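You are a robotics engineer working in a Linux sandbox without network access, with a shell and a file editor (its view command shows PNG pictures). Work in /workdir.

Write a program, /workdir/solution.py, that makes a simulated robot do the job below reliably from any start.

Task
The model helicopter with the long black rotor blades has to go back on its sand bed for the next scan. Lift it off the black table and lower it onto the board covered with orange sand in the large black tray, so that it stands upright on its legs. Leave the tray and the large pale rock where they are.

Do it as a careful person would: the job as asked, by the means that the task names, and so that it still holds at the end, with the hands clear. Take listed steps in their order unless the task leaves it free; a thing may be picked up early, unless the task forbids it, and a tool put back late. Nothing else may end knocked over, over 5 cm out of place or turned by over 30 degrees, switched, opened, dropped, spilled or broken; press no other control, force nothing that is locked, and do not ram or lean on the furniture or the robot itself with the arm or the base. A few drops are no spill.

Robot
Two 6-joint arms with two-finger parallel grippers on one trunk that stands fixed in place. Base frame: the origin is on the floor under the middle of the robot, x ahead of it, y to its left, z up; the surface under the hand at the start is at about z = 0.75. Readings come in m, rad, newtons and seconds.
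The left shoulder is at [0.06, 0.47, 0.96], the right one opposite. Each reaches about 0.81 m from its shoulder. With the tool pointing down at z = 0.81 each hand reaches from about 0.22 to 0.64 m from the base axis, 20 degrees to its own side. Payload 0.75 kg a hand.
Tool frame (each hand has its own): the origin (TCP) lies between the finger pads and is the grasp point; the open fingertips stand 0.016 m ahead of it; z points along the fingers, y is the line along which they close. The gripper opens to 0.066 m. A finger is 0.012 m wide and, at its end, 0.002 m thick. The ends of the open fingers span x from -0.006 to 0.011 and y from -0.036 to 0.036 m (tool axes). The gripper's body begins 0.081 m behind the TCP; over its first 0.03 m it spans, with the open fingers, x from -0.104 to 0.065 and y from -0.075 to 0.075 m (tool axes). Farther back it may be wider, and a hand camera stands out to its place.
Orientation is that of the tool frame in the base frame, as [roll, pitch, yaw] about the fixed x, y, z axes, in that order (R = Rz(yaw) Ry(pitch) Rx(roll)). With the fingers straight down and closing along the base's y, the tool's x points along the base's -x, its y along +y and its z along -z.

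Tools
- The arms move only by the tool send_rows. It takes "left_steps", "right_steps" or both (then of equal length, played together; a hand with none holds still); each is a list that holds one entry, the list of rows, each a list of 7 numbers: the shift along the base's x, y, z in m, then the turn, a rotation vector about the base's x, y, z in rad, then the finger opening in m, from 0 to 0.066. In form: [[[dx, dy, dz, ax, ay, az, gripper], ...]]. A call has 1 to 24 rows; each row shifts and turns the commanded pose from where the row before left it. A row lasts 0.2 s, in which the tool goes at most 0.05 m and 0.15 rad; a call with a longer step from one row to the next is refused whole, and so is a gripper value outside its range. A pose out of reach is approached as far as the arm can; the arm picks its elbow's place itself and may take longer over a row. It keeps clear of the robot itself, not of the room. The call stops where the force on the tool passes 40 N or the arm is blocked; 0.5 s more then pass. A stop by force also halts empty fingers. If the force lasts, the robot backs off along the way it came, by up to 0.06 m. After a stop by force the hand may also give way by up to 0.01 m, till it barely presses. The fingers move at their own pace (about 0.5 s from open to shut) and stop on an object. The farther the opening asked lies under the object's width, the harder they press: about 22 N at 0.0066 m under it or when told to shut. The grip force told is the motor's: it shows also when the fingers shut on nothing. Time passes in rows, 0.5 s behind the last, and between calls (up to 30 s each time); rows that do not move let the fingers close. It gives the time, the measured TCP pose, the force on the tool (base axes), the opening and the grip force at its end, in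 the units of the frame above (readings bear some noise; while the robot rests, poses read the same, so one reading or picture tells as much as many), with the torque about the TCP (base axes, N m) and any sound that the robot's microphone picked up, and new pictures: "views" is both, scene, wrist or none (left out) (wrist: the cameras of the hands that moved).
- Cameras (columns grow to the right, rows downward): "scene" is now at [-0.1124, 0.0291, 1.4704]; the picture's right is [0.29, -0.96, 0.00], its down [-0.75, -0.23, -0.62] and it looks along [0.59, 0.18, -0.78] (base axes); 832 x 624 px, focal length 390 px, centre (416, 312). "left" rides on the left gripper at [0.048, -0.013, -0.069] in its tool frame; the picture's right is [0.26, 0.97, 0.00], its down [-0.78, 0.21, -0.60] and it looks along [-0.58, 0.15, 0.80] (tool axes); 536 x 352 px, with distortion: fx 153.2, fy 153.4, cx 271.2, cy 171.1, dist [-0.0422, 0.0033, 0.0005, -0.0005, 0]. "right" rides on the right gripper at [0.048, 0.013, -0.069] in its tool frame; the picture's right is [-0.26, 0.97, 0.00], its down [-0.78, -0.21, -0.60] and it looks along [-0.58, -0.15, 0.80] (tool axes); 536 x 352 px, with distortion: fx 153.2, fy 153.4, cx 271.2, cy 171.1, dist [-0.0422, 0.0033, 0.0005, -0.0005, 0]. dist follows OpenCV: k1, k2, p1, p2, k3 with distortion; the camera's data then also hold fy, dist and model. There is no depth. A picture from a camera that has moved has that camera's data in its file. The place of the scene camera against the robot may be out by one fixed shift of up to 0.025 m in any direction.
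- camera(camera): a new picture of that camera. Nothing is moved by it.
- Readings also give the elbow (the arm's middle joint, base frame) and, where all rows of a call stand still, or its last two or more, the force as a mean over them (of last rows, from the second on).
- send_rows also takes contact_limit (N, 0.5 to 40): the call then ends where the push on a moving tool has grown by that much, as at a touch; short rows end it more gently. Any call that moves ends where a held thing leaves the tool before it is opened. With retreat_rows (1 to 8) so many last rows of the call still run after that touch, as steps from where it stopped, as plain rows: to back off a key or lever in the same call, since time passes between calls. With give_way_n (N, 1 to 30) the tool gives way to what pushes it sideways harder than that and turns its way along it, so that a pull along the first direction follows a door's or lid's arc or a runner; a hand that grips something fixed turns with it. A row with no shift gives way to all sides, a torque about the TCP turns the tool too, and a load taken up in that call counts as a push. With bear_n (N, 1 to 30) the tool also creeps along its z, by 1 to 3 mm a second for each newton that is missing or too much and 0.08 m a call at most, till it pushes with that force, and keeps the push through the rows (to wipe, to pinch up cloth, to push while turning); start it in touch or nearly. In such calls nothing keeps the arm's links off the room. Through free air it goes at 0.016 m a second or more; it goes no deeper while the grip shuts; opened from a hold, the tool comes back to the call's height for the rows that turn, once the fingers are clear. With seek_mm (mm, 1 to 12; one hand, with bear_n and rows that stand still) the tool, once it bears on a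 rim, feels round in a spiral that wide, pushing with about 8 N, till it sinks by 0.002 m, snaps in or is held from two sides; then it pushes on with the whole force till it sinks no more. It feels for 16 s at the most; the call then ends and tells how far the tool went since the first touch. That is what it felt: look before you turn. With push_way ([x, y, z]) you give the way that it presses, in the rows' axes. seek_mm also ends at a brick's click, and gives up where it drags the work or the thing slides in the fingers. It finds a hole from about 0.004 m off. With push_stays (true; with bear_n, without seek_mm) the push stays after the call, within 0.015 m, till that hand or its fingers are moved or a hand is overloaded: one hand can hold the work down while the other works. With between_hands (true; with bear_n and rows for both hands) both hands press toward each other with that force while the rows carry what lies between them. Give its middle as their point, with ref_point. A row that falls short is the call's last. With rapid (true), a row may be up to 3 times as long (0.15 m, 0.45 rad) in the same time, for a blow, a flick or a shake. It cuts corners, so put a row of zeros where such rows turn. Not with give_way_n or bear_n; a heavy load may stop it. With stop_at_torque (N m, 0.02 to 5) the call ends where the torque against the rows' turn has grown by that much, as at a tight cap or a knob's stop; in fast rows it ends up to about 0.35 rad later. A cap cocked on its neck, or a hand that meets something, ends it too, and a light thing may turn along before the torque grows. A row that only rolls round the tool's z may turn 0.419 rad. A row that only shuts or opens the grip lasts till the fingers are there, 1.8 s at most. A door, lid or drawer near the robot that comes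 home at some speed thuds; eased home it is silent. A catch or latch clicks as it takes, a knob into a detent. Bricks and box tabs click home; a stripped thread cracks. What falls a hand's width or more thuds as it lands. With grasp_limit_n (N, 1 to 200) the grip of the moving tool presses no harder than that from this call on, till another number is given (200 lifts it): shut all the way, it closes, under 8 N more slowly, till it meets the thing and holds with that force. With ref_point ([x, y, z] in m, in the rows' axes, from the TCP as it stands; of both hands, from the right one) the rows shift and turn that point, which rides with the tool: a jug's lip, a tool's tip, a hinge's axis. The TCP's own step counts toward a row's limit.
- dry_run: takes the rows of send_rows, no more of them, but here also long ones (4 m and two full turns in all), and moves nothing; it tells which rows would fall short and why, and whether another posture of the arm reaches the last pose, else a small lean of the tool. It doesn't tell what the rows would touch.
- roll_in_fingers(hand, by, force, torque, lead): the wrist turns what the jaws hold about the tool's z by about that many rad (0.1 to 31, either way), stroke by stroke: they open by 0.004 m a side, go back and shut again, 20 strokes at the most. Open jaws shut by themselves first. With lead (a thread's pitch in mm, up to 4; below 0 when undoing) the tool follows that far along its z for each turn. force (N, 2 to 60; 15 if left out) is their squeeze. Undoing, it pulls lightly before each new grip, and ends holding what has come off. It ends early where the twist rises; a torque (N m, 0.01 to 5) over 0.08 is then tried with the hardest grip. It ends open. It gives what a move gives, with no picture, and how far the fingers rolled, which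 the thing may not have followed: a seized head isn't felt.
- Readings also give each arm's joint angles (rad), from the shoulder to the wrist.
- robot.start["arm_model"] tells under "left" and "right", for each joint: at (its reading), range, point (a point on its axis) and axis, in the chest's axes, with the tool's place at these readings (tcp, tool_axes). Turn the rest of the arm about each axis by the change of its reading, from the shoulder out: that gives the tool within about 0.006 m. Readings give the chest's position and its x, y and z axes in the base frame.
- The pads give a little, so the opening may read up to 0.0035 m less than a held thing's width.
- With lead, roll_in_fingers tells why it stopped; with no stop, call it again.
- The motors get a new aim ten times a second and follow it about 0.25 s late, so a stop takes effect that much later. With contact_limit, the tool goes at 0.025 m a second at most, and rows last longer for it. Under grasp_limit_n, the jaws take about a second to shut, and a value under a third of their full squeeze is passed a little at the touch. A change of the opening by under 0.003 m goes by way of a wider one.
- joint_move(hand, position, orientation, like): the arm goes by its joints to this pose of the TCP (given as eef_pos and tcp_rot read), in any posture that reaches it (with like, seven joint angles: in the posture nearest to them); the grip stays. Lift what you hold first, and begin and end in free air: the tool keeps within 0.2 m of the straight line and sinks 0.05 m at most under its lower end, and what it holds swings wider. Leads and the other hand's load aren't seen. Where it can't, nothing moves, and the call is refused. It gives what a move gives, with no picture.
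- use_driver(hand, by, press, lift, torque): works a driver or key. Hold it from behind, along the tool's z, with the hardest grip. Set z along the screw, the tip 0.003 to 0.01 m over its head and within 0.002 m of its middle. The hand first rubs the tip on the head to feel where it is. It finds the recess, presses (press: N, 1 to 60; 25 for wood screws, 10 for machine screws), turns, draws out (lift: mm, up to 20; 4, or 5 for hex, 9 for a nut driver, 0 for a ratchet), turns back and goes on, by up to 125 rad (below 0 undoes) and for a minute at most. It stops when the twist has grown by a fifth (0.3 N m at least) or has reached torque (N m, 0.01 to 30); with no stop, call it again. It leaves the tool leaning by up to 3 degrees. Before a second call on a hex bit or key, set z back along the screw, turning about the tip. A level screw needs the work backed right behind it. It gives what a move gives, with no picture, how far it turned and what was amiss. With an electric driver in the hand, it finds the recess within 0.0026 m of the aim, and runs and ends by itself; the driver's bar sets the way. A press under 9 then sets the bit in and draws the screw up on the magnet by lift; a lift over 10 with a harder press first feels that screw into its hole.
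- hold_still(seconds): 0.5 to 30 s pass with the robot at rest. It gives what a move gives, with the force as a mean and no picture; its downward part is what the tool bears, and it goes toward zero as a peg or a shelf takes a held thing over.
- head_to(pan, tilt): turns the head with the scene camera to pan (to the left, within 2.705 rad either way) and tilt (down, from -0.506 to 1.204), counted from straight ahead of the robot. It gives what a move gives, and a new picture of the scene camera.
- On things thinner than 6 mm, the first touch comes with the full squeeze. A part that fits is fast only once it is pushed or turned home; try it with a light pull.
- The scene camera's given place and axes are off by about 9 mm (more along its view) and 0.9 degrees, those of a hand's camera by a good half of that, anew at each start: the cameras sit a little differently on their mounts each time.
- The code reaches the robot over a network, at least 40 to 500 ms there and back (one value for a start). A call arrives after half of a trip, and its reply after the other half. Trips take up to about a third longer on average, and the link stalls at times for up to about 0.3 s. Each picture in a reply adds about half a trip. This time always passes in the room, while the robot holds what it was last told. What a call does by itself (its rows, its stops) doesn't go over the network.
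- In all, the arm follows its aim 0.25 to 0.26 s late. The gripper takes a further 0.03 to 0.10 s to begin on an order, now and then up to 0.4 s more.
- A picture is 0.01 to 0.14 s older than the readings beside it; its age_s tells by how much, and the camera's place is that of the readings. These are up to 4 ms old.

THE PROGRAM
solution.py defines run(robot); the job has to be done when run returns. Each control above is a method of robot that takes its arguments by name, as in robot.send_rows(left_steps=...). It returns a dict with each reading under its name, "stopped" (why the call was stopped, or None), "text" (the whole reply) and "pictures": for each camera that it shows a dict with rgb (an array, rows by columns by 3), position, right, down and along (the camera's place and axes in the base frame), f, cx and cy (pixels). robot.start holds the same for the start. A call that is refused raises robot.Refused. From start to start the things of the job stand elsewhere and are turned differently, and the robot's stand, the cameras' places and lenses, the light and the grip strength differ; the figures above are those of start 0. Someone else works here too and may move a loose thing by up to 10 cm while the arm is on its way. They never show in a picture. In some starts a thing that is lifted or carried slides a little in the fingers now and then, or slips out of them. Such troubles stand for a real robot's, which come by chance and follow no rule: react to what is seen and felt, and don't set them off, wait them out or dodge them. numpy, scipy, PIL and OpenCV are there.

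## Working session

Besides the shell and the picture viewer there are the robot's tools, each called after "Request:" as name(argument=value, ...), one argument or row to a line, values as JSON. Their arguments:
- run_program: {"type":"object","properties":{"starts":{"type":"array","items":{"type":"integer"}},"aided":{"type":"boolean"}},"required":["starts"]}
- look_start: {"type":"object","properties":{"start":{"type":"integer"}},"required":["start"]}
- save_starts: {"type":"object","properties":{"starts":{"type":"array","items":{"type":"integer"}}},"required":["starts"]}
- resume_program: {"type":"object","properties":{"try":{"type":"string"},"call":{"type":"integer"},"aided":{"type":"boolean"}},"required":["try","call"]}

Start 0 reads:
time_s: 0.0
left_eef_pos: [0.3006, 0.1883, 1.1203]
left_tcp_rot: [3.133, -0.007, 3.14]
left_ft_force: [0.0, -0.2, 0.7]
left_wrist_torque: [0.01, 0.02, -0.05]
left_grip_width: 0.0662
left_grip_force: 0.0
left_joint angles: [0.864, 0.066, 0.0, 1.286, 0.0, 1.799, 0.862]
left_elbow: [0.1121, 0.4096, 1.2539]
right_eef_pos: [0.3521, -0.0357, 0.9895]
right_tcp_rot: [-3.129, -0.007, -3.14]
right_ft_force: [0.9, -0.2, 0.5]
right_wrist_torque: [0.0, 0.04, -0.04]
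right_grip_width: 0.0659
right_grip_force: 0.1
right_joint angles: [0.979, 0.642, 0.0, 0.846, -0.002, 1.667, 0.977]
right_elbow: [0.1872, -0.2817, 1.1656]
chest position: [-0.0001, 0.0, 0.9601]
chest axes: [[1.0, -0.0002, 0.0], [0.0002, 1.0, 0.0], [0.0, 0.0, 1.0]]
head pan, tilt: [0.297, 0.901]
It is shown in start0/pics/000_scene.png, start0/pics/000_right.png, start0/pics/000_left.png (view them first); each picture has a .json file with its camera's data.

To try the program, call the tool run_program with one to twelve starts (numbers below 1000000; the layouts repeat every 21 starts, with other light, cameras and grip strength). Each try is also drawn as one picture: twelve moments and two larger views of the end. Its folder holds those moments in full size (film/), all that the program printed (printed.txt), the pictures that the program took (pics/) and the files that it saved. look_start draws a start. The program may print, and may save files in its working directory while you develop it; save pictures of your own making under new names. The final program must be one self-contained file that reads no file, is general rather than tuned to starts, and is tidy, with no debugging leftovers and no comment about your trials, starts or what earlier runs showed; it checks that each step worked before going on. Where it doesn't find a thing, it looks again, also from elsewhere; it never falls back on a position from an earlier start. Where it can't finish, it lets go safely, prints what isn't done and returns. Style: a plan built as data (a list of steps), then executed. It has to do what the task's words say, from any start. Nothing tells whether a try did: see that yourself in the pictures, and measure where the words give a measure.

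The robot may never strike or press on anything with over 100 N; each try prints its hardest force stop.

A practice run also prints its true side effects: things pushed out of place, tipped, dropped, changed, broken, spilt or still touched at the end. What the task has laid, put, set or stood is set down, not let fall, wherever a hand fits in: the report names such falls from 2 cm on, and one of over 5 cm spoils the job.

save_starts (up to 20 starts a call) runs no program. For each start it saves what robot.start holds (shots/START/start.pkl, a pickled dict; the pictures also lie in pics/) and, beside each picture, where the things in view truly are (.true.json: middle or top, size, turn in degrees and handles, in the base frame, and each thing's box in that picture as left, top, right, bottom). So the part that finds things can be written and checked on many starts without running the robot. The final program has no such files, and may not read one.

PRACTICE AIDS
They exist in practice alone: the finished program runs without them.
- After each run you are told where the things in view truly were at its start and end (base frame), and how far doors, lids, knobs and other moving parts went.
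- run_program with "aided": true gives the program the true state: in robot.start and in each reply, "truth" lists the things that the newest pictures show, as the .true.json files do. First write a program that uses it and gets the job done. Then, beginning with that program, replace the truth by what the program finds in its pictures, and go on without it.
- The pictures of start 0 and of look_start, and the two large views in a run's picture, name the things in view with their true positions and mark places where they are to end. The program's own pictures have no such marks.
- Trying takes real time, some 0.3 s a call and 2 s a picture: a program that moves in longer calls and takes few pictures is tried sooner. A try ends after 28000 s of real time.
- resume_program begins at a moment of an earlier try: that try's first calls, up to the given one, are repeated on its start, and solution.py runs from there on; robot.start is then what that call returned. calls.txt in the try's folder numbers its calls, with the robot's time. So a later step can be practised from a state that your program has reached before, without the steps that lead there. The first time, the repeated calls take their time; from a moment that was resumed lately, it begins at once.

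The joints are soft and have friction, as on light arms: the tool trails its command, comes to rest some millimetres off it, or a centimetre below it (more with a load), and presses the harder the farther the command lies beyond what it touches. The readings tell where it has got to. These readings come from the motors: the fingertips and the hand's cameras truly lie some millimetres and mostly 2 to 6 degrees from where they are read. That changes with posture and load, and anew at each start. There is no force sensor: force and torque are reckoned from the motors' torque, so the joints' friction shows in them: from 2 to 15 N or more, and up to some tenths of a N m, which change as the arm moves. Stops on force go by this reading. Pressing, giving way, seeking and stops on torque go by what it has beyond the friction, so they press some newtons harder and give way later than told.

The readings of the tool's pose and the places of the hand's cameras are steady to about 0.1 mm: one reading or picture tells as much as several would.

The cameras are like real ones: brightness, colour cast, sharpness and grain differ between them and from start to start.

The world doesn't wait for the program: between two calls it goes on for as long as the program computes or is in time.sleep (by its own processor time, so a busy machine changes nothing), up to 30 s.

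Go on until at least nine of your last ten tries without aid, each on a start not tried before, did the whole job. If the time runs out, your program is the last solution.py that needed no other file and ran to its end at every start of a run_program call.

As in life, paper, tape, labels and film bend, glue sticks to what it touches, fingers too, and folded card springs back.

```bash
cd /workdir; ls -laR . | head -50; cat start0/pics/*.json; nproc; free -g; python3 -c "import cv2, scipy, numpy; print(cv2.__version__, scipy.__version__, numpy.__version__)"; python3 --version
```

```text
.:
total 16
drwxr-xr-x  4 agent agent 4096 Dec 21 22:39 .
drwxr-xr-x 22 root  root  4096 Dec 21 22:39 ..
drwxr-xr-x  2 agent agent 4096 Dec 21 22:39 pics
drwxr-xr-x  3 agent agent 4096 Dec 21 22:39 start0

./pics:
total 8
drwxr-xr-x 2 agent agent 4096 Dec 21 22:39 .
drwxr-xr-x 4 agent agent 4096 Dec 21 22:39 ..

./start0:
total 12
drwxr-xr-x 3 agent agent 4096 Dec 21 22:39 .
drwxr-xr-x 4 agent agent 4096 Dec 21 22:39 ..
drwxr-xr-x 2 agent agent 4096 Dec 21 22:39 pics

./start0/pics:
total 1188
drwxr-xr-x 2 agent agent   4096 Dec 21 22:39 .
drwxr-xr-x 3 agent agent   4096 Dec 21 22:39 ..
-rw-r--r-- 1 agent agent    276 Jan  1  1970 000_left.json
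-rw-r--r-- 1 agent agent 247433 Jan  1  1970 000_left.png
-rw-r--r-- 1 agent agent    278 Jan  1  1970 000_right.json
-rw-r--r-- 1 agent agent 245364 Jan  1  1970 000_right.png
-rw-r--r-- 1 agent agent    196 Jan  1  1970 000_scene.json
-rw-r--r-- 1 agent agent 696719 Jan  1  1970 000_scene.png
{"position": [0.2534, 0.1751, 1.1897], "right": [-0.2543, 0.967, 0.0101], "down": [0.7797, 0.1988, 0.5937], "along": [0.5721, 0.1589, -0.8046], "f": 153.2, "cx": 271.2, "cy": 171.1, "fy": 153.4, "dist": [-0.0422, 0.0033, 0.0005, -0.0005, 0], "model": "radial", "age_s": 0.051}{"position": [0.3058, -0.0207, 1.059], "right": [0.2547, 0.9669, -0.013], "down": [0.7794, -0.1974, 0.5947], "along": [0.5725, -0.1616, -0.8039], "f": 153.2, "cx": 271.2, "cy": 171.1, "fy": 153.4, "dist": [-0.0422, 0.0033, 0.0005, -0.0005, 0], "model": "radial", "age_s": 0.044}{"position": [-0.1124, 0.0291, 1.4704], "right": [0.293, -0.9561, 0.0], "down": [-0.7496, -0.2297, -0.6208], "along": [0.5935, 0.1819, -0.784], "f": 390.4, "cx": 416.0, "cy": 312.0, "age_s": 0.04}2
               total        used        free      shared  buff/cache   available
Mem:               3           0           3           0           0           3
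Swap:              0           0           0
4.12.0 1.16.1 2.3.5
Python 3.13.15
```

View /workdir/start0/pics/000_scene.png

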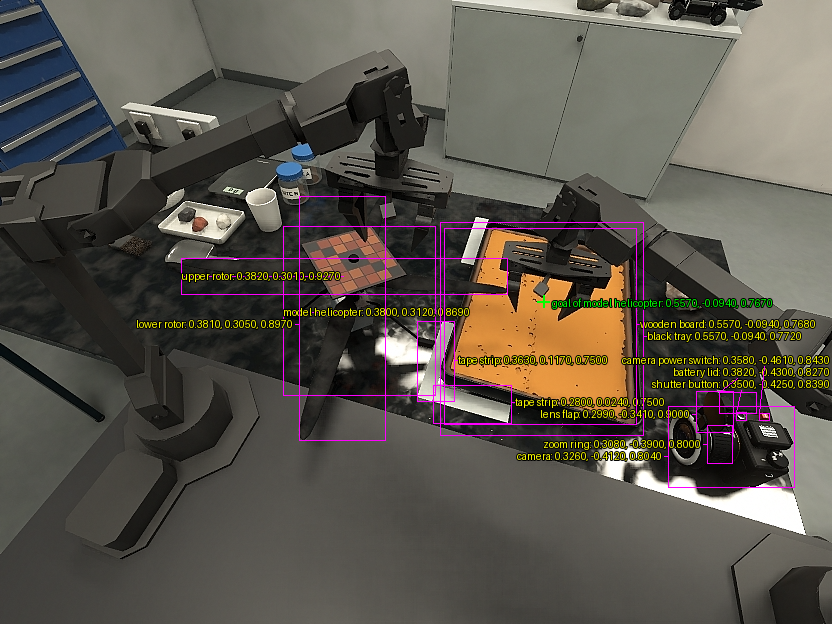

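View /workdir/start0/pics/000_right.png

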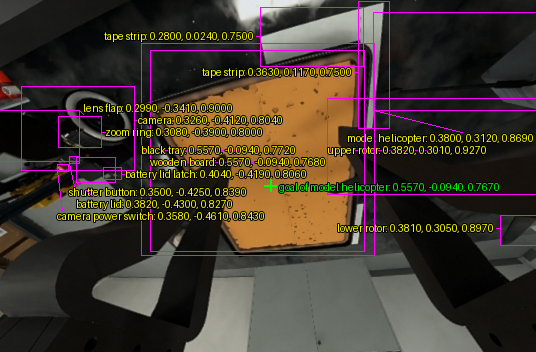

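View /workdir/start0/pics/000_left.png

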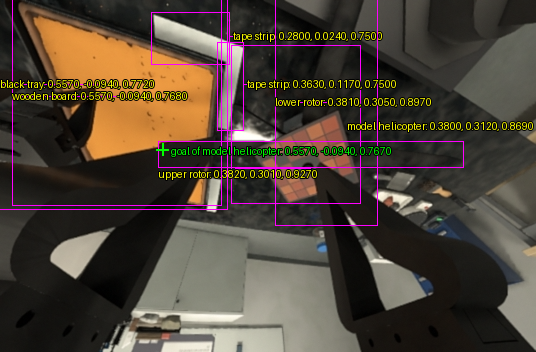

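Request:
save_starts(
  starts=[0,1,2,3,4,5,6,7,8,9,10,11,12,13,14,15,16,17,18,19],
)

```text
shots/0: start.pkl, pics/000_scene.true.json, pics/000_right.true.json, pics/000_left.true.json
start 1: the simulator could not run this start; take another
shots/2: start.pkl, pics/000_scene.true.json, pics/000_right.true.json, pics/000_left.true.json
start 3: the simulator could not run this start; take another
shots/4: start.pkl, pics/000_scene.true.json, pics/000_right.true.json, pics/000_left.true.json
shots/5: start.pkl, pics/000_scene.true.json, pics/000_right.true.json, pics/000_left.true.json
shots/6: start.pkl, pics/000_scene.true.json, pics/000_right.true.json, pics/000_left.true.json
shots/7: start.pkl, pics/000_scene.true.json, pics/000_right.true.json, pics/000_left.true.json
shots/8: start.pkl, pics/000_scene.true.json, pics/000_right.true.json, pics/000_left.true.json
shots/9: start.pkl, pics/000_scene.true.json, pics/000_right.true.json, pics/000_left.true.json
shots/10: start.pkl, pics/000_scene.true.json, pics/000_right.true.json, pics/000_left.true.json
shots/11: start.pkl, pics/000_scene.true.json, pics/000_right.true.json, pics/000_left.true.json
shots/12: start.pkl, pics/000_scene.true.json, pics/000_right.true.json, pics/000_left.true.json
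shots/13: start.pkl, pics/000_scene.true.json, pics/000_right.true.json, pics/000_left.true.json
shots/14: start.pkl, pics/000_scene.true.json, pics/000_right.true.json, pics/000_left.true.json
shots/15: start.pkl, pics/000_scene.true.json, pics/000_right.true.json, pics/000_left.true.json
start 16: the simulator could not run this start; take another
shots/17: start.pkl, pics/000_scene.true.json, pics/000_right.true.json, pics/000_left.true.json
shots/18: start.pkl, pics/000_scene.true.json, pics/000_right.true.json, pics/000_left.true.json
shots/19: start.pkl, pics/000_scene.true.json, pics/000_right.true.json, pics/000_left.true.json
```

```bash
cd /workdir; ls -R shots/0; cat shots/0/pics/000_scene.true.json; echo; python3 -c "
import pickle
d=pickle.load(open('shots/0/start.pkl','rb'))
for k,v in d.items():
    if k=='pictures':
        for c,p in v.items(): print(c,{a:(b if a!='rgb' else b.shape) for a,b in p.items()})
    else: print(k,repr(v))
"
```

```text
shots/0:
pics
start.pkl

shots/0/pics:
000_left.json
000_left.png
000_left.true.json
000_right.json
000_right.png
000_right.true.json
000_scene.json
000_scene.png
000_scene.true.json
{"time_s": 0.0, "things": [{"name": "model helicopter", "centre": [0.38, 0.312, 0.869], "size": [0.263, 0.263, 0.239], "yaw": -132.0, "tilt": 0, "foot_top_z": [0.75, 0.989], "box": [283, 226, 435, 395]}, {"name": "sandy wooden board", "top": [0.557, -0.094, 0.767], "size": [0.344, 0.47], "yaw": -91.0}, {"name": "upper rotor", "centre": [0.382, 0.301, 0.927], "moves": "turns", "axis": [-0.02, 0.14, -0.99], "pivot": [0.382, 0.301, 0.927], "now": 0.0, "shut_open": [0.0, 360.0], "box": [181, 258, 507, 294]}, {"name": "tape strip", "centre": [0.28, 0.024, 0.75], "size": [0.152, 0.038, 0.001], "yaw": -90.0, "tilt": 0, "foot_top_z": [0.75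, 0.751], "box": [433, 385, 511, 423]}, {"name": "lower rotor", "centre": [0.381, 0.305, 0.897], "moves": "turns", "axis": [0.02, -0.14, 0.99], "pivot": [0.381, 0.305, 0.897], "now": -0.0, "shut_open": [0.0, 360.0], "box": [299, 196, 385, 440]}, {"name": "tape strip", "centre": [0.363, 0.117, 0.75], "size": [0.205, 0.032, 0.001], "yaw": 0.0, "tilt": 0, "foot_top_z": [0.75, 0.751], "box": [417, 321, 454, 401]}, {"name": "wooden board", "centre": [0.557, -0.094, 0.768], "size": [0.372, 0.498, 0.028], "yaw": -91.0, "tilt": 0, "foot_top_z": [0.754, 0.782], "box": [444, 228, 636, 424]}, {"name": "black tray", "centre": [0.557, -0.094, 0.772], "size": [0.386, 0.512, 0.043], "yaw": -91.0, "tilt": 0, "foot_top_z": [0.75, 0.794], "box": [440, 222, 643, 435]}, {"name": "lens flap", "centre": [0.299, -0.341, 0.9], "handles": [[0.299, -0.34, 0.936]], "moves": "turns", "axis": [0.98, 0.17, 0.0], "pivot": [0.3, -0.346, 0.853], "now": 170.0, "shut_open": [0.0, 170.0], "box": [696, 391, 733, 432]}, {"name": "zoom ring", "centre": [0.308, -0.39, 0.8], "handles": [[0.308, -0.39, 0.8]], "moves": "turns", "axis": [-0.17, 0.98, 0.0], "pivot": [0.313, -0.42, 0.8], "now": 0.0, "shut_open": [0.0, 70.0], "box": [707, 425, 732, 463]}, {"name": "shutter button", "centre": [0.35, -0.425, 0.839], "handles": [[0.35, -0.425, 0.841]], "moves": "slides", "axis": [0.0, 0.0, -1.0], "now": -0.0, "shut_open": [0.0, 0.002], "box": [736, 412, 746, 420]}, {"name": "battery lid", "centre": [0.382, -0.43, 0.827], "handles": [[0.377, -0.4, 0.829]], "moves": "turns", "axis": [0.98, 0.17, 0.0], "pivot": [0.387, -0.46, 0.812], "now": -0.0, "shut_open": [0.0, 110.0], "box": [719, 392, 756, 413]}, {"name": "battery lid latch", "centre": [0.404, -0.419, 0.806], "handles": [[0.41, -0.421, 0.799]], "moves": "slides", "axis":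 [0.17, -0.98, 0.0], "now": 0.0, "shut_open": [0.0, 0.014]}, {"name": "camera", "centre": [0.326, -0.412, 0.804], "size": [0.14, 0.134, 0.108], "yaw": -170.0, "tilt": 0, "foot_top_z": [0.75, 0.858], "box": [668, 406, 794, 487]}, {"name": "camera power switch", "centre": [0.358, -0.461, 0.843], "handles": [[0.358, -0.461, 0.844]], "moves": "slides", "axis": [-0.17, 0.98, 0.0], "now": 0.0, "shut_open": [0.0, 0.01], "box": [759, 413, 769, 420]}]}
stopped None
text 'time_s: 0.0\nleft_eef_pos: [0.3006, 0.1883, 1.1203]\nleft_tcp_rot: [3.133, -0.007, 3.14]\nleft_ft_force: [0.0, -0.2, 0.7]\nleft_wrist_torque: [0.01, 0.02, -0.05]\nleft_grip_width: 0.0662\nleft_grip_force: 0.0\nleft_joint angles: [0.864, 0.066, 0.0, 1.286, 0.0, 1.799, 0.862]\nleft_elbow: [0.1121, 0.4096, 1.2539]\nright_eef_pos: [0.3521, -0.0357, 0.9895]\nright_tcp_rot: [-3.129, -0.007, -3.14]\nright_ft_force: [0.9, -0.2, 0.5]\nright_wrist_torque: [0.0, 0.04, -0.04]\nright_grip_width: 0.0659\nright_grip_force: 0.1\nright_joint angles: [0.979, 0.642, 0.0, 0.846, -0.002, 1.667, 0.977]\nright_elbow: [0.1872, -0.2817, 1.1656]\nchest position: [-0.0001, 0.0, 0.9601]\nchest axes: [[1.0, -0.0002, 0.0], [0.0002, 1.0, 0.0], [0.0, 0.0, 1.0]]\nhead pan, tilt: [0.297, 0.901]'
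time_s 0.0
left_eef_pos [0.3006, 0.1883, 1.1203]
left_tcp_rot [3.133, -0.007, 3.14]
left_ft_force [0.0, -0.2, 0.7]
left_wrist_torque [0.01, 0.02, -0.05]
left_grip_width 0.0662
left_grip_force 0.0
left_joint angles [0.864, 0.066, 0.0, 1.286, 0.0, 1.799, 0.862]
left_elbow [0.1121, 0.4096, 1.2539]
right_eef_pos [0.3521, -0.0357, 0.9895]
right_tcp_rot [-3.129, -0.007, -3.14]
right_ft_force [0.9, -0.2, 0.5]
right_wrist_torque [0.0, 0.04, -0.04]
right_grip_width 0.0659
right_grip_force 0.1
right_joint angles [0.979, 0.642, 0.0, 0.846, -0.002, 1.667, 0.977]
right_elbow [0.1872, -0.2817, 1.1656]
chest position [-0.0001, 0.0, 0.9601]
chest axes [[1.0, -0.0002, 0.0], [0.0002, 1.0, 0.0], [0.0, 0.0, 1.0]]
head pan, tilt [0.297, 0.901]
scene {'position': array([-0.1124,  0.0291,  1.4704]), 'right': array([ 0.293 , -0.9561,  0.    ]), 'down': array([-0.7496, -0.2297, -0.6208]), 'along': array([ 0.5935,  0.1819, -0.784 ]), 'f': 390.4, 'cx': 416.0, 'cy': 312.0, 'age_s': 0.04, 'rgb': (624, 832, 3)}
right {'position': array([ 0.3058, -0.0207,  1.059 ]), 'right': array([ 0.2547,  0.9669, -0.013 ]), 'down': array([ 0.7794, -0.1974,  0.5947]), 'along': array([ 0.5725, -0.1616, -0.8039]), 'f': 153.2, 'cx': 271.2, 'cy': 171.1, 'fy': 153.4, 'dist': array([-0.0422,  0.0033,  0.0005, -0.0005,  0.    ]), 'model': 'radial', 'age_s': 0.044, 'rgb': (352, 536, 3)}
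left {'position': array([0.2534, 0.1751, 1.1897]), 'right': array([-0.2543,  0.967 ,  0.0101]), 'down': array([0.7797, 0.1988, 0.5937]), 'along': array([ 0.5721,  0.1589, -0.8046]), 'f': 153.2, 'cx': 271.2, 'cy': 171.1, 'fy': 153.4, 'dist': array([-0.0422,  0.0033,  0.0005, -0.0005,  0.    ]), 'model': 'radial', 'age_s': 0.051, 'rgb': (352, 536, 3)}
arm_model {'left': {'at': [0.86394, 0.06667, 0.0, 1.28648, 0.00017, 1.79909, 0.86237], 'range': [[-3.05433, 3.05433], [-1.81514, 1.22173], [0.0, 0.0], [0.03491, 3.10669], [-3.05433, 3.05433], [-1.8326, 2.19911], [-3.05433, 3.05433]], 'point': [[0.06, 0.47, -0.048], [0.06, 0.47, 0.0], [0.06, 0.47, 0.0], [0.1116, 0.4096, 0.2954], [0.2384, 0.2611, 0.3386], [0.3018, 0.1869, 0.3602], [0.3011, 0.1877, 0.2554]], 'axis': [[0.0, 0.0, -1.0], [0.7604, 0.6494, 0.0], [0.0, 0.0, 0.0], [0.7604, 0.6494, 0.0], [-0.6341, 0.7425, -0.2159], [0.7604, 0.6494, -0.0002], [0.0071, -0.008, 0.9999]], 'slides': [False, False, False, False, False, False, False], 'tcp': [0.3005, 0.1885, 0.1604], 'tool_axes': [[-1.0, 0.0009, 0.0063], [0.0009, 1.0, 0.008], [-0.0063, 0.008, -0.9999]]}, 'right': {'at': [0.97948, 0.64158, 0.0, 0.84701, -0.00122, 1.66731, 0.97651], 'range': [[-3.05433, 3.05433], [-1.81514, 1.22173], [0.0, 0.0], [0.03491, 3.10669], [-3.05433, 3.05433], [-1.8326, 2.19911], [-3.05433, 3.05433]], 'point': [[0.06, -0.47, -0.0481], [0.06, -0.47, 0.0], [0.06, -0.47, 0.0], [0.1867, -0.2813, 0.2047], [0.2978, -0.1158, 0.2211], [0.3533, -0.0331, 0.2293], [0.3526, -0.0344, 0.1246]], 'axis': [[0.0, 0.0, 1.0], [-0.8302, 0.5574, 0.0], [0.0, 0.0, 0.0], [-0.8302, 0.5574, 0.0], [0.5555, 0.8274, 0.082], [-0.8302, 0.5575, -0.0013], [-0.0069, -0.0126, -0.9999]], 'slides': [False, False, False, False, False, False, False], 'tcp': [0.352, -0.0356, 0.0296], 'tool_axes':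 [[-1.0, -0.0021, 0.0061], [-0.0021, 0.9999, -0.0126], [-0.0061, -0.0126, -0.9999]]}}
```

View /workdir/shots/0/pics/000_scene.png

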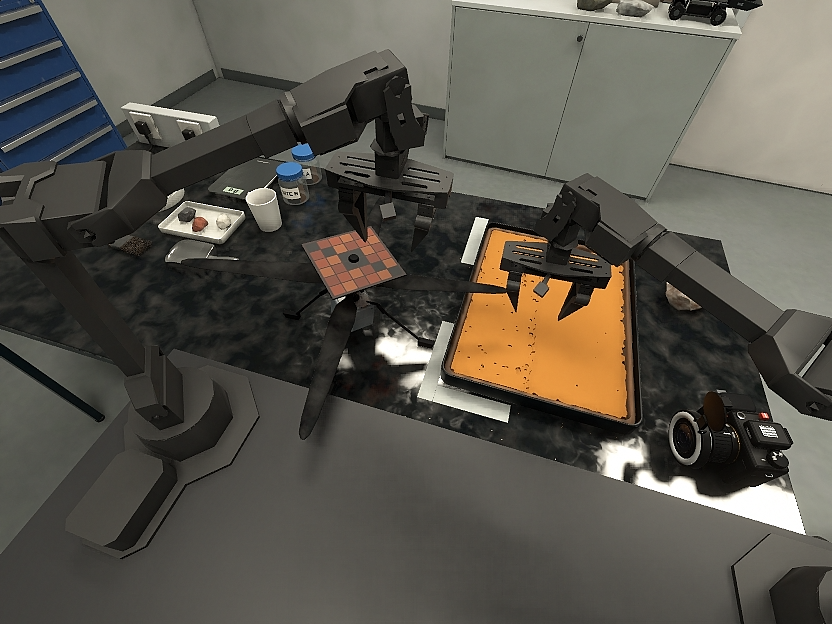

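```bash
cd /workdir; cat > summ.py <<'E'
import json,glob,pickle,os
for s in sorted(int(x) for x in os.listdir('shots')):
    if not os.path.exists(f'shots/{s}/start.pkl'): continue
    d=pickle.load(open(f'shots/{s}/start.pkl','rb'))
    T={}
    for c in ('left','right','scene'):
        f=f'shots/{s}/pics/000_{c}.true.json'
        if os.path.exists(f):
            for t in json.load(open(f))['things']: T[t['name']]=t
    print('==',s,'L',d['left_eef_pos'],'R',d['right_eef_pos'],d['head pan, tilt'],d['pictures']['scene']['position'],d['pictures']['scene']['f'], d['chest position'])
    for n in T:
        t=T[n]
        if n in('model helicopter','sandy wooden board','upper rotor','lower rotor','camera','black tray') or 'rock' in n:
            print('   ',n,{k:v for k,v in t.items() if k not in('name','box','moves','shut_open','pivot')})
    print('    others',[n for n in T if n not in('model helicopter','sandy wooden board','upper rotor','lower rotor','camera','black tray')])
E
python3 summ.py
python3 -c "
import cv2,pickle,os,numpy as np
ims=[]
S=sorted(int(x) for x in os.listdir('shots') if os.path.exists(f'shots/{x}/start.pkl'))
for k in range(0,len(S),6):
    ims=[]
    for s in S[k:k+6]:
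        im=cv2.imread(f'shots/{s}/pics/000_scene.png'); im=cv2.resize(im,(666,500),interpolation=cv2.INTER_AREA); cv2.putText(im,str(s),(10,30),0,1,(0,255,0),2); ims.append(im)
    while len(ims)<6: ims.append(ims[0]*0)
    cv2.imwrite(f'pics/sheet{k//6}.png',np.vstack([np.hstack(ims[:3]),np.hstack(ims[3:])]))
im=cv2.imread('shots/0/pics/000_scene.png')[180:460,150:530]
im=(255*(im/255.)**0.55).astype('uint8')
cv2.imwrite('pics/z0.png',cv2.resize(im,None,fx=3.5,fy=3.5,interpolation=cv2.INTER_CUBIC))
"
```

```text
== 0 L [0.3006, 0.1883, 1.1203] R [0.3521, -0.0357, 0.9895] [0.297, 0.901] [-0.1124  0.0291  1.4704] 390.4 [-0.0001, 0.0, 0.9601]
    model helicopter {'centre': [0.38, 0.312, 0.869], 'size': [0.263, 0.263, 0.239], 'yaw': -132.0, 'tilt': 0, 'foot_top_z': [0.75, 0.989]}
    sandy wooden board {'top': [0.557, -0.094, 0.767], 'size': [0.344, 0.47], 'yaw': -91.0}
    upper rotor {'centre': [0.382, 0.301, 0.927], 'axis': [-0.02, 0.14, -0.99], 'now': 0.0}
    lower rotor {'centre': [0.381, 0.305, 0.897], 'axis': [0.02, -0.14, 0.99], 'now': -0.0}
    black tray {'centre': [0.557, -0.094, 0.772], 'size': [0.386, 0.512, 0.043], 'yaw': -91.0, 'tilt': 0, 'foot_top_z': [0.75, 0.794]}
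    camera {'centre': [0.326, -0.412, 0.804], 'size': [0.14, 0.134, 0.108], 'yaw': -170.0, 'tilt': 0, 'foot_top_z': [0.75, 0.858]}
    others ['tape strip', 'wooden board', 'lens flap', 'zoom ring', 'shutter button', 'battery lid', 'battery lid latch', 'camera power switch']
== 2 L [0.3938, 0.2703, 1.039] R [0.2873, -0.0425, 1.0701] [0.157, 0.763] [-0.0987  0.0172  1.4847] 422.2 [-0.0001, 0.0, 0.9601]
    model helicopter {'centre': [0.489, 0.311, 0.869], 'size': [0.263, 0.263, 0.239], 'yaw': -89.0, 'tilt': 0, 'foot_top_z': [0.75, 0.989]}
    sandy wooden board {'top': [0.607, -0.094, 0.767], 'size': [0.344, 0.47], 'yaw': -91.0}
    upper rotor {'centre': [0.498, 0.304, 0.927], 'axis': [-0.11, 0.09, -0.99], 'now': 0.0}
    lower rotor {'centre': [0.494, 0.307, 0.897], 'axis': [0.11, -0.09, 0.99], 'now': -0.0}
    others ['tape strip', 'lens flap']
== 4 L [0.3386, 0.2458, 1.0965] R [0.3395, -0.1004, 0.9905] [0.241, 0.787] [-0.1021  0.0257  1.4822] 395.5 [0.0001, 0.0, 0.96]
    model helicopter {'centre': [0.533, 0.289, 0.869], 'size': [0.263, 0.263, 0.239], 'yaw': -32.0, 'tilt': 0, 'foot_top_z': [0.75, 0.989]}
    sandy wooden board {'top': [0.557, -0.144, 0.767], 'size': [0.344, 0.47], 'yaw': -91.0}
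    upper rotor {'centre': [0.543, 0.292, 0.927], 'axis': [-0.13, -0.05, -0.99], 'now': 0.0}
    lower rotor {'centre': [0.539, 0.291, 0.897], 'axis': [0.13, 0.05, 0.99], 'now': -0.0}
    black tray {'centre': [0.557, -0.144, 0.772], 'size': [0.386, 0.512, 0.043], 'yaw': -91.0, 'tilt': 0, 'foot_top_z': [0.75, 0.794]}
    camera {'centre': [0.326, -0.462, 0.804], 'size': [0.14, 0.134, 0.108], 'yaw': -170.0, 'tilt': 0, 'foot_top_z': [0.75, 0.858]}
    others ['tape strip', 'lens flap', 'wooden board', 'zoom ring', 'shutter button', 'battery lid', 'battery lid latch', 'camera power switch', 'mode dial']
== 5 L [0.3587, 0.2159, 1.0545] R [0.3431, -0.0861, 0.989] [0.206, 0.784] [-0.1011  0.0221  1.4824] 399.3 [0.0001, 0.0001, 0.96]
    model helicopter {'centre': [0.528, 0.338, 0.869], 'size': [0.263, 0.263, 0.239], 'yaw': 116.0, 'tilt': 0, 'foot_top_z': [0.75, 0.989]}
    sandy wooden board {'top': [0.557, -0.094, 0.767], 'size': [0.344, 0.47], 'yaw': -91.0}
    upper rotor {'centre': [0.517, 0.34, 0.927], 'axis': [0.14, -0.03, -0.99], 'now': 0.0}
    lower rotor {'centre': [0.522, 0.339, 0.897], 'axis': [-0.14, 0.03, 0.99], 'now': -0.0}
    black tray {'centre': [0.557, -0.094, 0.772], 'size': [0.386, 0.512, 0.043], 'yaw': -91.0, 'tilt': 0, 'foot_top_z': [0.75, 0.794]}
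    camera {'centre': [0.326, -0.412, 0.804], 'size': [0.14, 0.134, 0.108], 'yaw': -170.0, 'tilt': 0, 'foot_top_z': [0.75, 0.858]}
    others ['tape strip', 'lens flap', 'wooden board', 'zoom ring', 'shutter button', 'battery lid', 'battery lid latch', 'camera power switch', 'mode dial']
== 6 L [0.3287, 0.2587, 1.0813] R [0.346, -0.0728, 0.9897] [0.248, 0.82] [-0.1048  0.0258  1.4786] 421.1 [-0.0, -0.0001, 0.9601]
    model helicopter {'centre': [0.534, 0.371, 0.869], 'size': [0.263, 0.263, 0.239], 'yaw': -68.0, 'tilt': 0, 'foot_top_z': [0.75, 0.989]}
    sandy wooden board {'top': [0.557, -0.094, 0.767], 'size': [0.344, 0.47], 'yaw': -91.0}
    upper rotor {'centre': [0.544, 0.368, 0.927], 'axis': [-0.13, 0.04, -0.99], 'now': 0.0}
    lower rotor {'centre': [0.54, 0.369, 0.897], 'axis': [0.13, -0.04, 0.99], 'now': -0.0}
    black tray {'centre': [0.557, -0.094, 0.772], 'size': [0.386, 0.512, 0.043], 'yaw': -91.0, 'tilt': 0, 'foot_top_z': [0.75, 0.794]}
    camera {'centre': [0.326, -0.412, 0.804], 'size': [0.14, 0.134, 0.108], 'yaw': -170.0, 'tilt': 0, 'foot_top_z': [0.75, 0.858]}
    others ['tape strip', 'lens flap', 'wooden board', 'zoom ring', 'shutter button', 'battery lid', 'battery lid latch', 'camera power switch', 'mode dial']
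== 7 L [0.4007, 0.4213, 1.0766] R [0.3525, -0.0276, 0.9882] [0.349, 0.84] [-0.1094  0.0356  1.4765] 415.3 [0.0, -0.0001, 0.96]
    model helicopter {'centre': [0.523, 0.401, 0.869], 'size': [0.263, 0.263, 0.239], 'yaw': -111.0, 'tilt': 0, 'foot_top_z': [0.75, 0.989]}
    sandy wooden board {'top': [0.557, -0.044, 0.767], 'size': [0.344, 0.47], 'yaw': -91.0}
    upper rotor {'centre': [0.529, 0.392, 0.927], 'axis': [-0.07, 0.12, -0.99], 'now': 0.0}
    lower rotor {'centre': [0.526, 0.395, 0.897], 'axis': [0.07, -0.12, 0.99], 'now': -0.0}
    black tray {'centre': [0.557, -0.044, 0.772], 'size': [0.386, 0.512, 0.043], 'yaw': -91.0, 'tilt': 0, 'foot_top_z': [0.75, 0.794]}
    camera {'centre': [0.326, -0.362, 0.804], 'size': [0.14, 0.134, 0.108], 'yaw': -170.0, 'tilt': 0, 'foot_top_z': [0.75, 0.858]}
    others ['rotor switch', 'tape strip', 'lens flap', 'wooden board', 'zoom ring', 'shutter button', 'battery lid', 'battery lid latch', 'camera power switch']
== 8 L [0.4345, 0.3562, 1.0559] R [0.3455, -0.0782, 1.0165] [0.236, 0.74] [-0.0989  0.0261  1.4874] 358.6 [0.0, -0.0002, 0.9599]
    model helicopter {'centre': [0.407, 0.321, 0.869], 'size': [0.263, 0.263, 0.239], 'yaw': 122.0, 'tilt': 0, 'foot_top_z': [0.75, 0.989]}
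    sandy wooden board {'top': [0.557, -0.094, 0.767], 'size': [0.344, 0.47], 'yaw': -91.0}
    upper rotor {'centre': [0.396, 0.322, 0.927], 'axis': [0.14, -0.02, -0.99], 'now': 0.0}
    lower rotor {'centre': [0.401, 0.322, 0.897], 'axis': [-0.14, 0.02, 0.99], 'now': -0.0}
    black tray {'centre': [0.557, -0.094, 0.772], 'size': [0.386, 0.512, 0.043], 'yaw': -91.0, 'tilt': 0, 'foot_top_z': [0.75, 0.794]}
    camera {'centre': [0.326, -0.412, 0.804], 'size': [0.14, 0.134, 0.108], 'yaw': -170.0, 'tilt': 0, 'foot_top_z': [0.75, 0.858]}
    others ['lens flap', 'tape strip', 'wooden board', 'zoom ring', 'shutter button', 'battery lid', 'battery lid latch', 'camera power switch', 'mode dial']
== 9 L [0.3931, 0.2781, 1.0244] R [0.3417, -0.0913, 0.9899] [0.389, 0.726] [-0.1033  0.0425  1.4888] 320.9 [-0.0, -0.0002, 0.9599]
    model helicopter {'centre': [0.536, 0.323, 0.869], 'size': [0.263, 0.263, 0.239], 'yaw': 107.0, 'tilt': 0, 'foot_top_z': [0.75, 0.989]}
    sandy wooden board {'top': [0.607, -0.094, 0.767], 'size': [0.344, 0.47], 'yaw': -91.0}
    upper rotor {'centre': [0.526, 0.327, 0.927], 'axis': [0.13, -0.05, -0.99], 'now': 0.0}
    lower rotor {'centre': [0.53, 0.325, 0.897], 'axis': [-0.13, 0.05, 0.99], 'now': -0.0}
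    black tray {'centre': [0.607, -0.094, 0.772], 'size': [0.386, 0.512, 0.043], 'yaw': -91.0, 'tilt': 0, 'foot_top_z': [0.75, 0.794]}
    camera {'centre': [0.376, -0.412, 0.804], 'size': [0.14, 0.134, 0.108], 'yaw': -170.0, 'tilt': 0, 'foot_top_z': [0.75, 0.858]}
    others ['lens flap', 'tape strip', 'wooden board', 'zoom ring', 'shutter button', 'battery lid', 'battery lid latch', 'mode dial', 'camera power switch']
== 10 L [0.4155, 0.3584, 1.0504] R [0.3957, -0.47, 1.0368] [0.318, 0.979] [-0.1195  0.0287  1.4629] 352.8 [0.0, -0.0001, 0.9601]
    model helicopter {'centre': [0.432, 0.373, 0.869], 'size': [0.263, 0.263, 0.239], 'yaw': -84.0, 'tilt': 0, 'foot_top_z': [0.75, 0.989]}
    sandy wooden board {'top': [0.557, -0.044, 0.767], 'size': [0.344, 0.47], 'yaw': -91.0}
    upper rotor {'centre': [0.441, 0.367, 0.927], 'axis': [-0.12, 0.07, -0.99], 'now': 0.0}
    lower rotor {'centre': [0.438, 0.369, 0.897], 'axis': [0.12, -0.07, 0.99], 'now': -0.0}
    camera {'centre': [0.326, -0.362, 0.804], 'size': [0.14, 0.134, 0.108], 'yaw': -170.0, 'tilt': 0, 'foot_top_z': [0.75, 0.858]}
    large rock {'centre': [0.7, -0.373, 0.783], 'size': [0.112, 0.079, 0.066], 'yaw': -90.0, 'tilt': 0, 'foot_top_z': [0.75, 0.816]}
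    others ['camera power switch', 'shutter button', 'battery lid', 'mode dial', 'lens flap', 'battery lid latch', 'zoom ring', 'tape strip', 'large rock']
== 11 L [0.372, 0.3061, 1.1007] R [0.2879, -0.0347, 1.0533] [0.232, 0.675] [-0.0947  0.0265  1.4946] 388.7 [0.0, 0.0002, 0.9601]
    model helicopter {'centre': [0.493, 0.307, 0.87], 'size': [0.263, 0.263, 0.239], 'yaw': 180.0, 'tilt': 0, 'foot_top_z': [0.75, 0.989]}
    sandy wooden board {'top': [0.607, -0.044, 0.767], 'size': [0.344, 0.47], 'yaw': -91.0}
    upper rotor {'centre': [0.486, 0.299, 0.928], 'axis': [0.09, 0.11, -0.99], 'now': 0.0}
    lower rotor {'centre': [0.489, 0.302, 0.897], 'axis': [-0.09, -0.11, 0.99], 'now': -0.0}
    black tray {'centre': [0.607, -0.044, 0.772], 'size': [0.386, 0.512, 0.043], 'yaw': -91.0, 'tilt': 0, 'foot_top_z': [0.75, 0.794]}
    camera {'centre': [0.376, -0.362, 0.804], 'size': [0.14, 0.134, 0.108], 'yaw': -170.0, 'tilt': 0, 'foot_top_z': [0.75, 0.858]}
    others ['lens flap', 'tape strip', 'zoom ring', 'shutter button', 'wooden board', 'mode dial', 'battery lid']
== 12 L [0.3264, 0.2622, 1.074] R [0.2873, -0.0363, 1.0555] [0.319, 0.726] [-0.1006  0.0352  1.4888] 318.5 [-0.0001, -0.0, 0.96]
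    model helicopter {'centre': [0.473, 0.303, 0.869], 'size': [0.263, 0.263, 0.239], 'yaw': -179.0, 'tilt': 0, 'foot_top_z': [0.75, 0.989]}
    sandy wooden board {'top': [0.507, -0.094, 0.767], 'size': [0.344, 0.47], 'yaw': -91.0}
    upper rotor {'centre': [0.466, 0.294, 0.927], 'axis': [0.09, 0.11, -0.99], 'now': 0.0}
    lower rotor {'centre': [0.469, 0.298, 0.897], 'axis': [-0.09, -0.11, 0.99], 'now': -0.0}
    black tray {'centre': [0.507, -0.094, 0.772], 'size': [0.386, 0.512, 0.043], 'yaw': -91.0, 'tilt': 0, 'foot_top_z': [0.75, 0.794]}
    others ['tape strip', 'lens flap', 'wooden board', 'zoom ring', 'shutter button']
== 13 L [0.3919, 0.4016, 1.0512] R [0.2899, 0.0069, 1.0446] [0.379, 0.951] [-0.1191  0.035   1.4656] 387.0 [-0.0001, 0.0, 0.9599]
    model helicopter {'centre': [0.383, 0.354, 0.869], 'size': [0.263, 0.263, 0.239], 'yaw': 157.0, 'tilt': 0, 'foot_top_z': [0.75, 0.989]}
    sandy wooden board {'top': [0.557, -0.044, 0.767], 'size': [0.344, 0.47], 'yaw': -91.0}
    upper rotor {'centre': [0.373, 0.349, 0.927], 'axis': [0.12, 0.07, -0.99], 'now': 0.0}
    lower rotor {'centre': [0.377, 0.351, 0.897], 'axis': [-0.12, -0.07, 0.99], 'now': -0.0}
    black tray {'centre': [0.557, -0.044, 0.772], 'size': [0.386, 0.512, 0.043], 'yaw': -91.0, 'tilt': 0, 'foot_top_z': [0.75, 0.794]}
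    others ['rotor switch', 'tape strip', 'lens flap', 'wooden board', 'zoom ring', 'shutter button', 'battery lid']
== 14 L [0.2843, 0.2117, 1.1202] R [0.3523, -0.0348, 1.0165] [0.253, 0.895] [-0.1108  0.025   1.4708] 356.3 [-0.0002, -0.0, 0.9601]
    model helicopter {'centre': [0.403, 0.291, 0.869], 'size': [0.263, 0.263, 0.239], 'yaw': -19.0, 'tilt': 0, 'foot_top_z': [0.75, 0.989]}
    sandy wooden board {'top': [0.557, -0.094, 0.767], 'size': [0.344, 0.47], 'yaw': -91.0}
    upper rotor {'centre': [0.412, 0.297, 0.927], 'axis': [-0.12, -0.07, -0.99], 'now': 0.0}
    lower rotor {'centre': [0.409, 0.295, 0.897], 'axis': [0.12, 0.07, 0.99], 'now': -0.0}
    black tray {'centre': [0.557, -0.094, 0.772], 'size': [0.386, 0.512, 0.043], 'yaw': -91.0, 'tilt': 0, 'foot_top_z': [0.75, 0.794]}
    others ['tape strip', 'rotor switch', 'wooden board', 'lens flap', 'zoom ring', 'shutter button', 'battery lid', 'battery lid latch']
== 15 L [0.4412, 0.321, 1.0207] R [0.3499, -0.0497, 0.9887] [0.267, 0.784] [-0.1027  0.0286  1.4825] 429.9 [0.0, 0.0, 0.96]
    model helicopter {'centre': [0.557, 0.335, 0.869], 'size': [0.263, 0.263, 0.239], 'yaw': 132.0, 'tilt': 0, 'foot_top_z': [0.75, 0.989]}
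    sandy wooden board {'top': [0.557, -0.094, 0.767], 'size': [0.344, 0.47], 'yaw': -91.0}
    upper rotor {'centre': [0.546, 0.334, 0.927], 'axis': [0.14, 0.01, -0.99], 'now': 0.0}
    lower rotor {'centre': [0.55, 0.335, 0.897], 'axis': [-0.14, -0.01, 0.99], 'now': -0.0}
    black tray {'centre': [0.557, -0.094, 0.772], 'size': [0.386, 0.512, 0.043], 'yaw': -91.0, 'tilt': 0, 'foot_top_z': [0.75, 0.794]}
    camera {'centre': [0.326, -0.412, 0.804], 'size': [0.14, 0.134, 0.108], 'yaw': -170.0, 'tilt': 0, 'foot_top_z': [0.75, 0.858]}
    others ['tape strip', 'lens flap', 'wooden board', 'zoom ring', 'shutter button', 'battery lid', 'battery lid latch', 'camera power switch', 'mode dial']
== 17 L [0.4544, 0.3761, 1.0236] R [0.3538, -0.0108, 0.989] [0.421, 0.768] [-0.1073  0.0447  1.4842] 375.0 [-0.0, 0.0001, 0.9599]
    model helicopter {'centre': [0.432, 0.343, 0.869], 'size': [0.263, 0.263, 0.239], 'yaw': 174.0, 'tilt': 0, 'foot_top_z': [0.75, 0.989]}
    sandy wooden board {'top': [0.557, -0.044, 0.767], 'size': [0.344, 0.47], 'yaw': -91.0}
    upper rotor {'centre': [0.424, 0.335, 0.927], 'axis': [0.1, 0.1, -0.99], 'now': 0.0}
    lower rotor {'centre': [0.427, 0.338, 0.897], 'axis': [-0.1, -0.1, 0.99], 'now': -0.0}
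    black tray {'centre': [0.557, -0.044, 0.772], 'size': [0.386, 0.512, 0.043], 'yaw': -91.0, 'tilt': 0, 'foot_top_z': [0.75, 0.794]}
    camera {'centre': [0.326, -0.362, 0.804], 'size': [0.14, 0.134, 0.108], 'yaw': -170.0, 'tilt': 0, 'foot_top_z': [0.75, 0.858]}
    others ['rotor switch', 'tape strip', 'lens flap', 'wooden board', 'zoom ring', 'shutter button', 'battery lid', 'battery lid latch', 'camera power switch']
== 18 L [0.4129, 0.3529, 1.012] R [0.3959, -0.4701, 1.0368] [0.302, 0.97] [-0.1184  0.0276  1.4637] 394.5 [-0.0001, -0.0, 0.9602]
    model helicopter {'centre': [0.446, 0.316, 0.87], 'size': [0.263, 0.263, 0.239], 'yaw': -176.0, 'tilt': 0, 'foot_top_z': [0.75, 0.989]}
    sandy wooden board {'top': [0.557, -0.044, 0.767], 'size': [0.344, 0.47], 'yaw': -91.0}
    upper rotor {'centre': [0.44, 0.307, 0.928], 'axis': [0.08, 0.11, -0.99], 'now': -0.2}
    lower rotor {'centre': [0.442, 0.31, 0.897], 'axis': [-0.08, -0.11, 0.99], 'now': -0.3}
    camera {'centre': [0.326, -0.362, 0.804], 'size': [0.14, 0.134, 0.108], 'yaw': -170.0, 'tilt': 0, 'foot_top_z': [0.75, 0.858]}
    large rock {'centre': [0.7, -0.373, 0.783], 'size': [0.112, 0.079, 0.066], 'yaw': -90.0, 'tilt': 0, 'foot_top_z': [0.75, 0.816]}
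    others ['camera power switch', 'shutter button', 'battery lid', 'mode dial', 'lens flap', 'battery lid latch', 'zoom ring', 'tape strip', 'large rock']
== 19 L [0.3295, 0.2576, 1.1055] R [0.2855, -0.0501, 1.0545] [0.363, 0.958] [-0.1192  0.0334  1.4648] 413.6 [0.0, 0.0001, 0.9599]
    model helicopter {'centre': [0.422, 0.323, 0.869], 'size': [0.263, 0.263, 0.239], 'yaw': -52.0, 'tilt': 0, 'foot_top_z': [0.75, 0.989]}
    sandy wooden board {'top': [0.557, -0.094, 0.767], 'size': [0.344, 0.47], 'yaw': -91.0}
    upper rotor {'centre': [0.433, 0.323, 0.927], 'axis': [-0.14, 0.0, -0.99], 'now': 0.0}
    lower rotor {'centre': [0.429, 0.323, 0.897], 'axis': [0.14, 0.0, 0.99], 'now': -0.0}
    black tray {'centre': [0.557, -0.094, 0.772], 'size': [0.386, 0.512, 0.043], 'yaw': -91.0, 'tilt': 0, 'foot_top_z': [0.75, 0.794]}
    others ['tape strip', 'lens flap', 'wooden board', 'zoom ring', 'shutter button']
```

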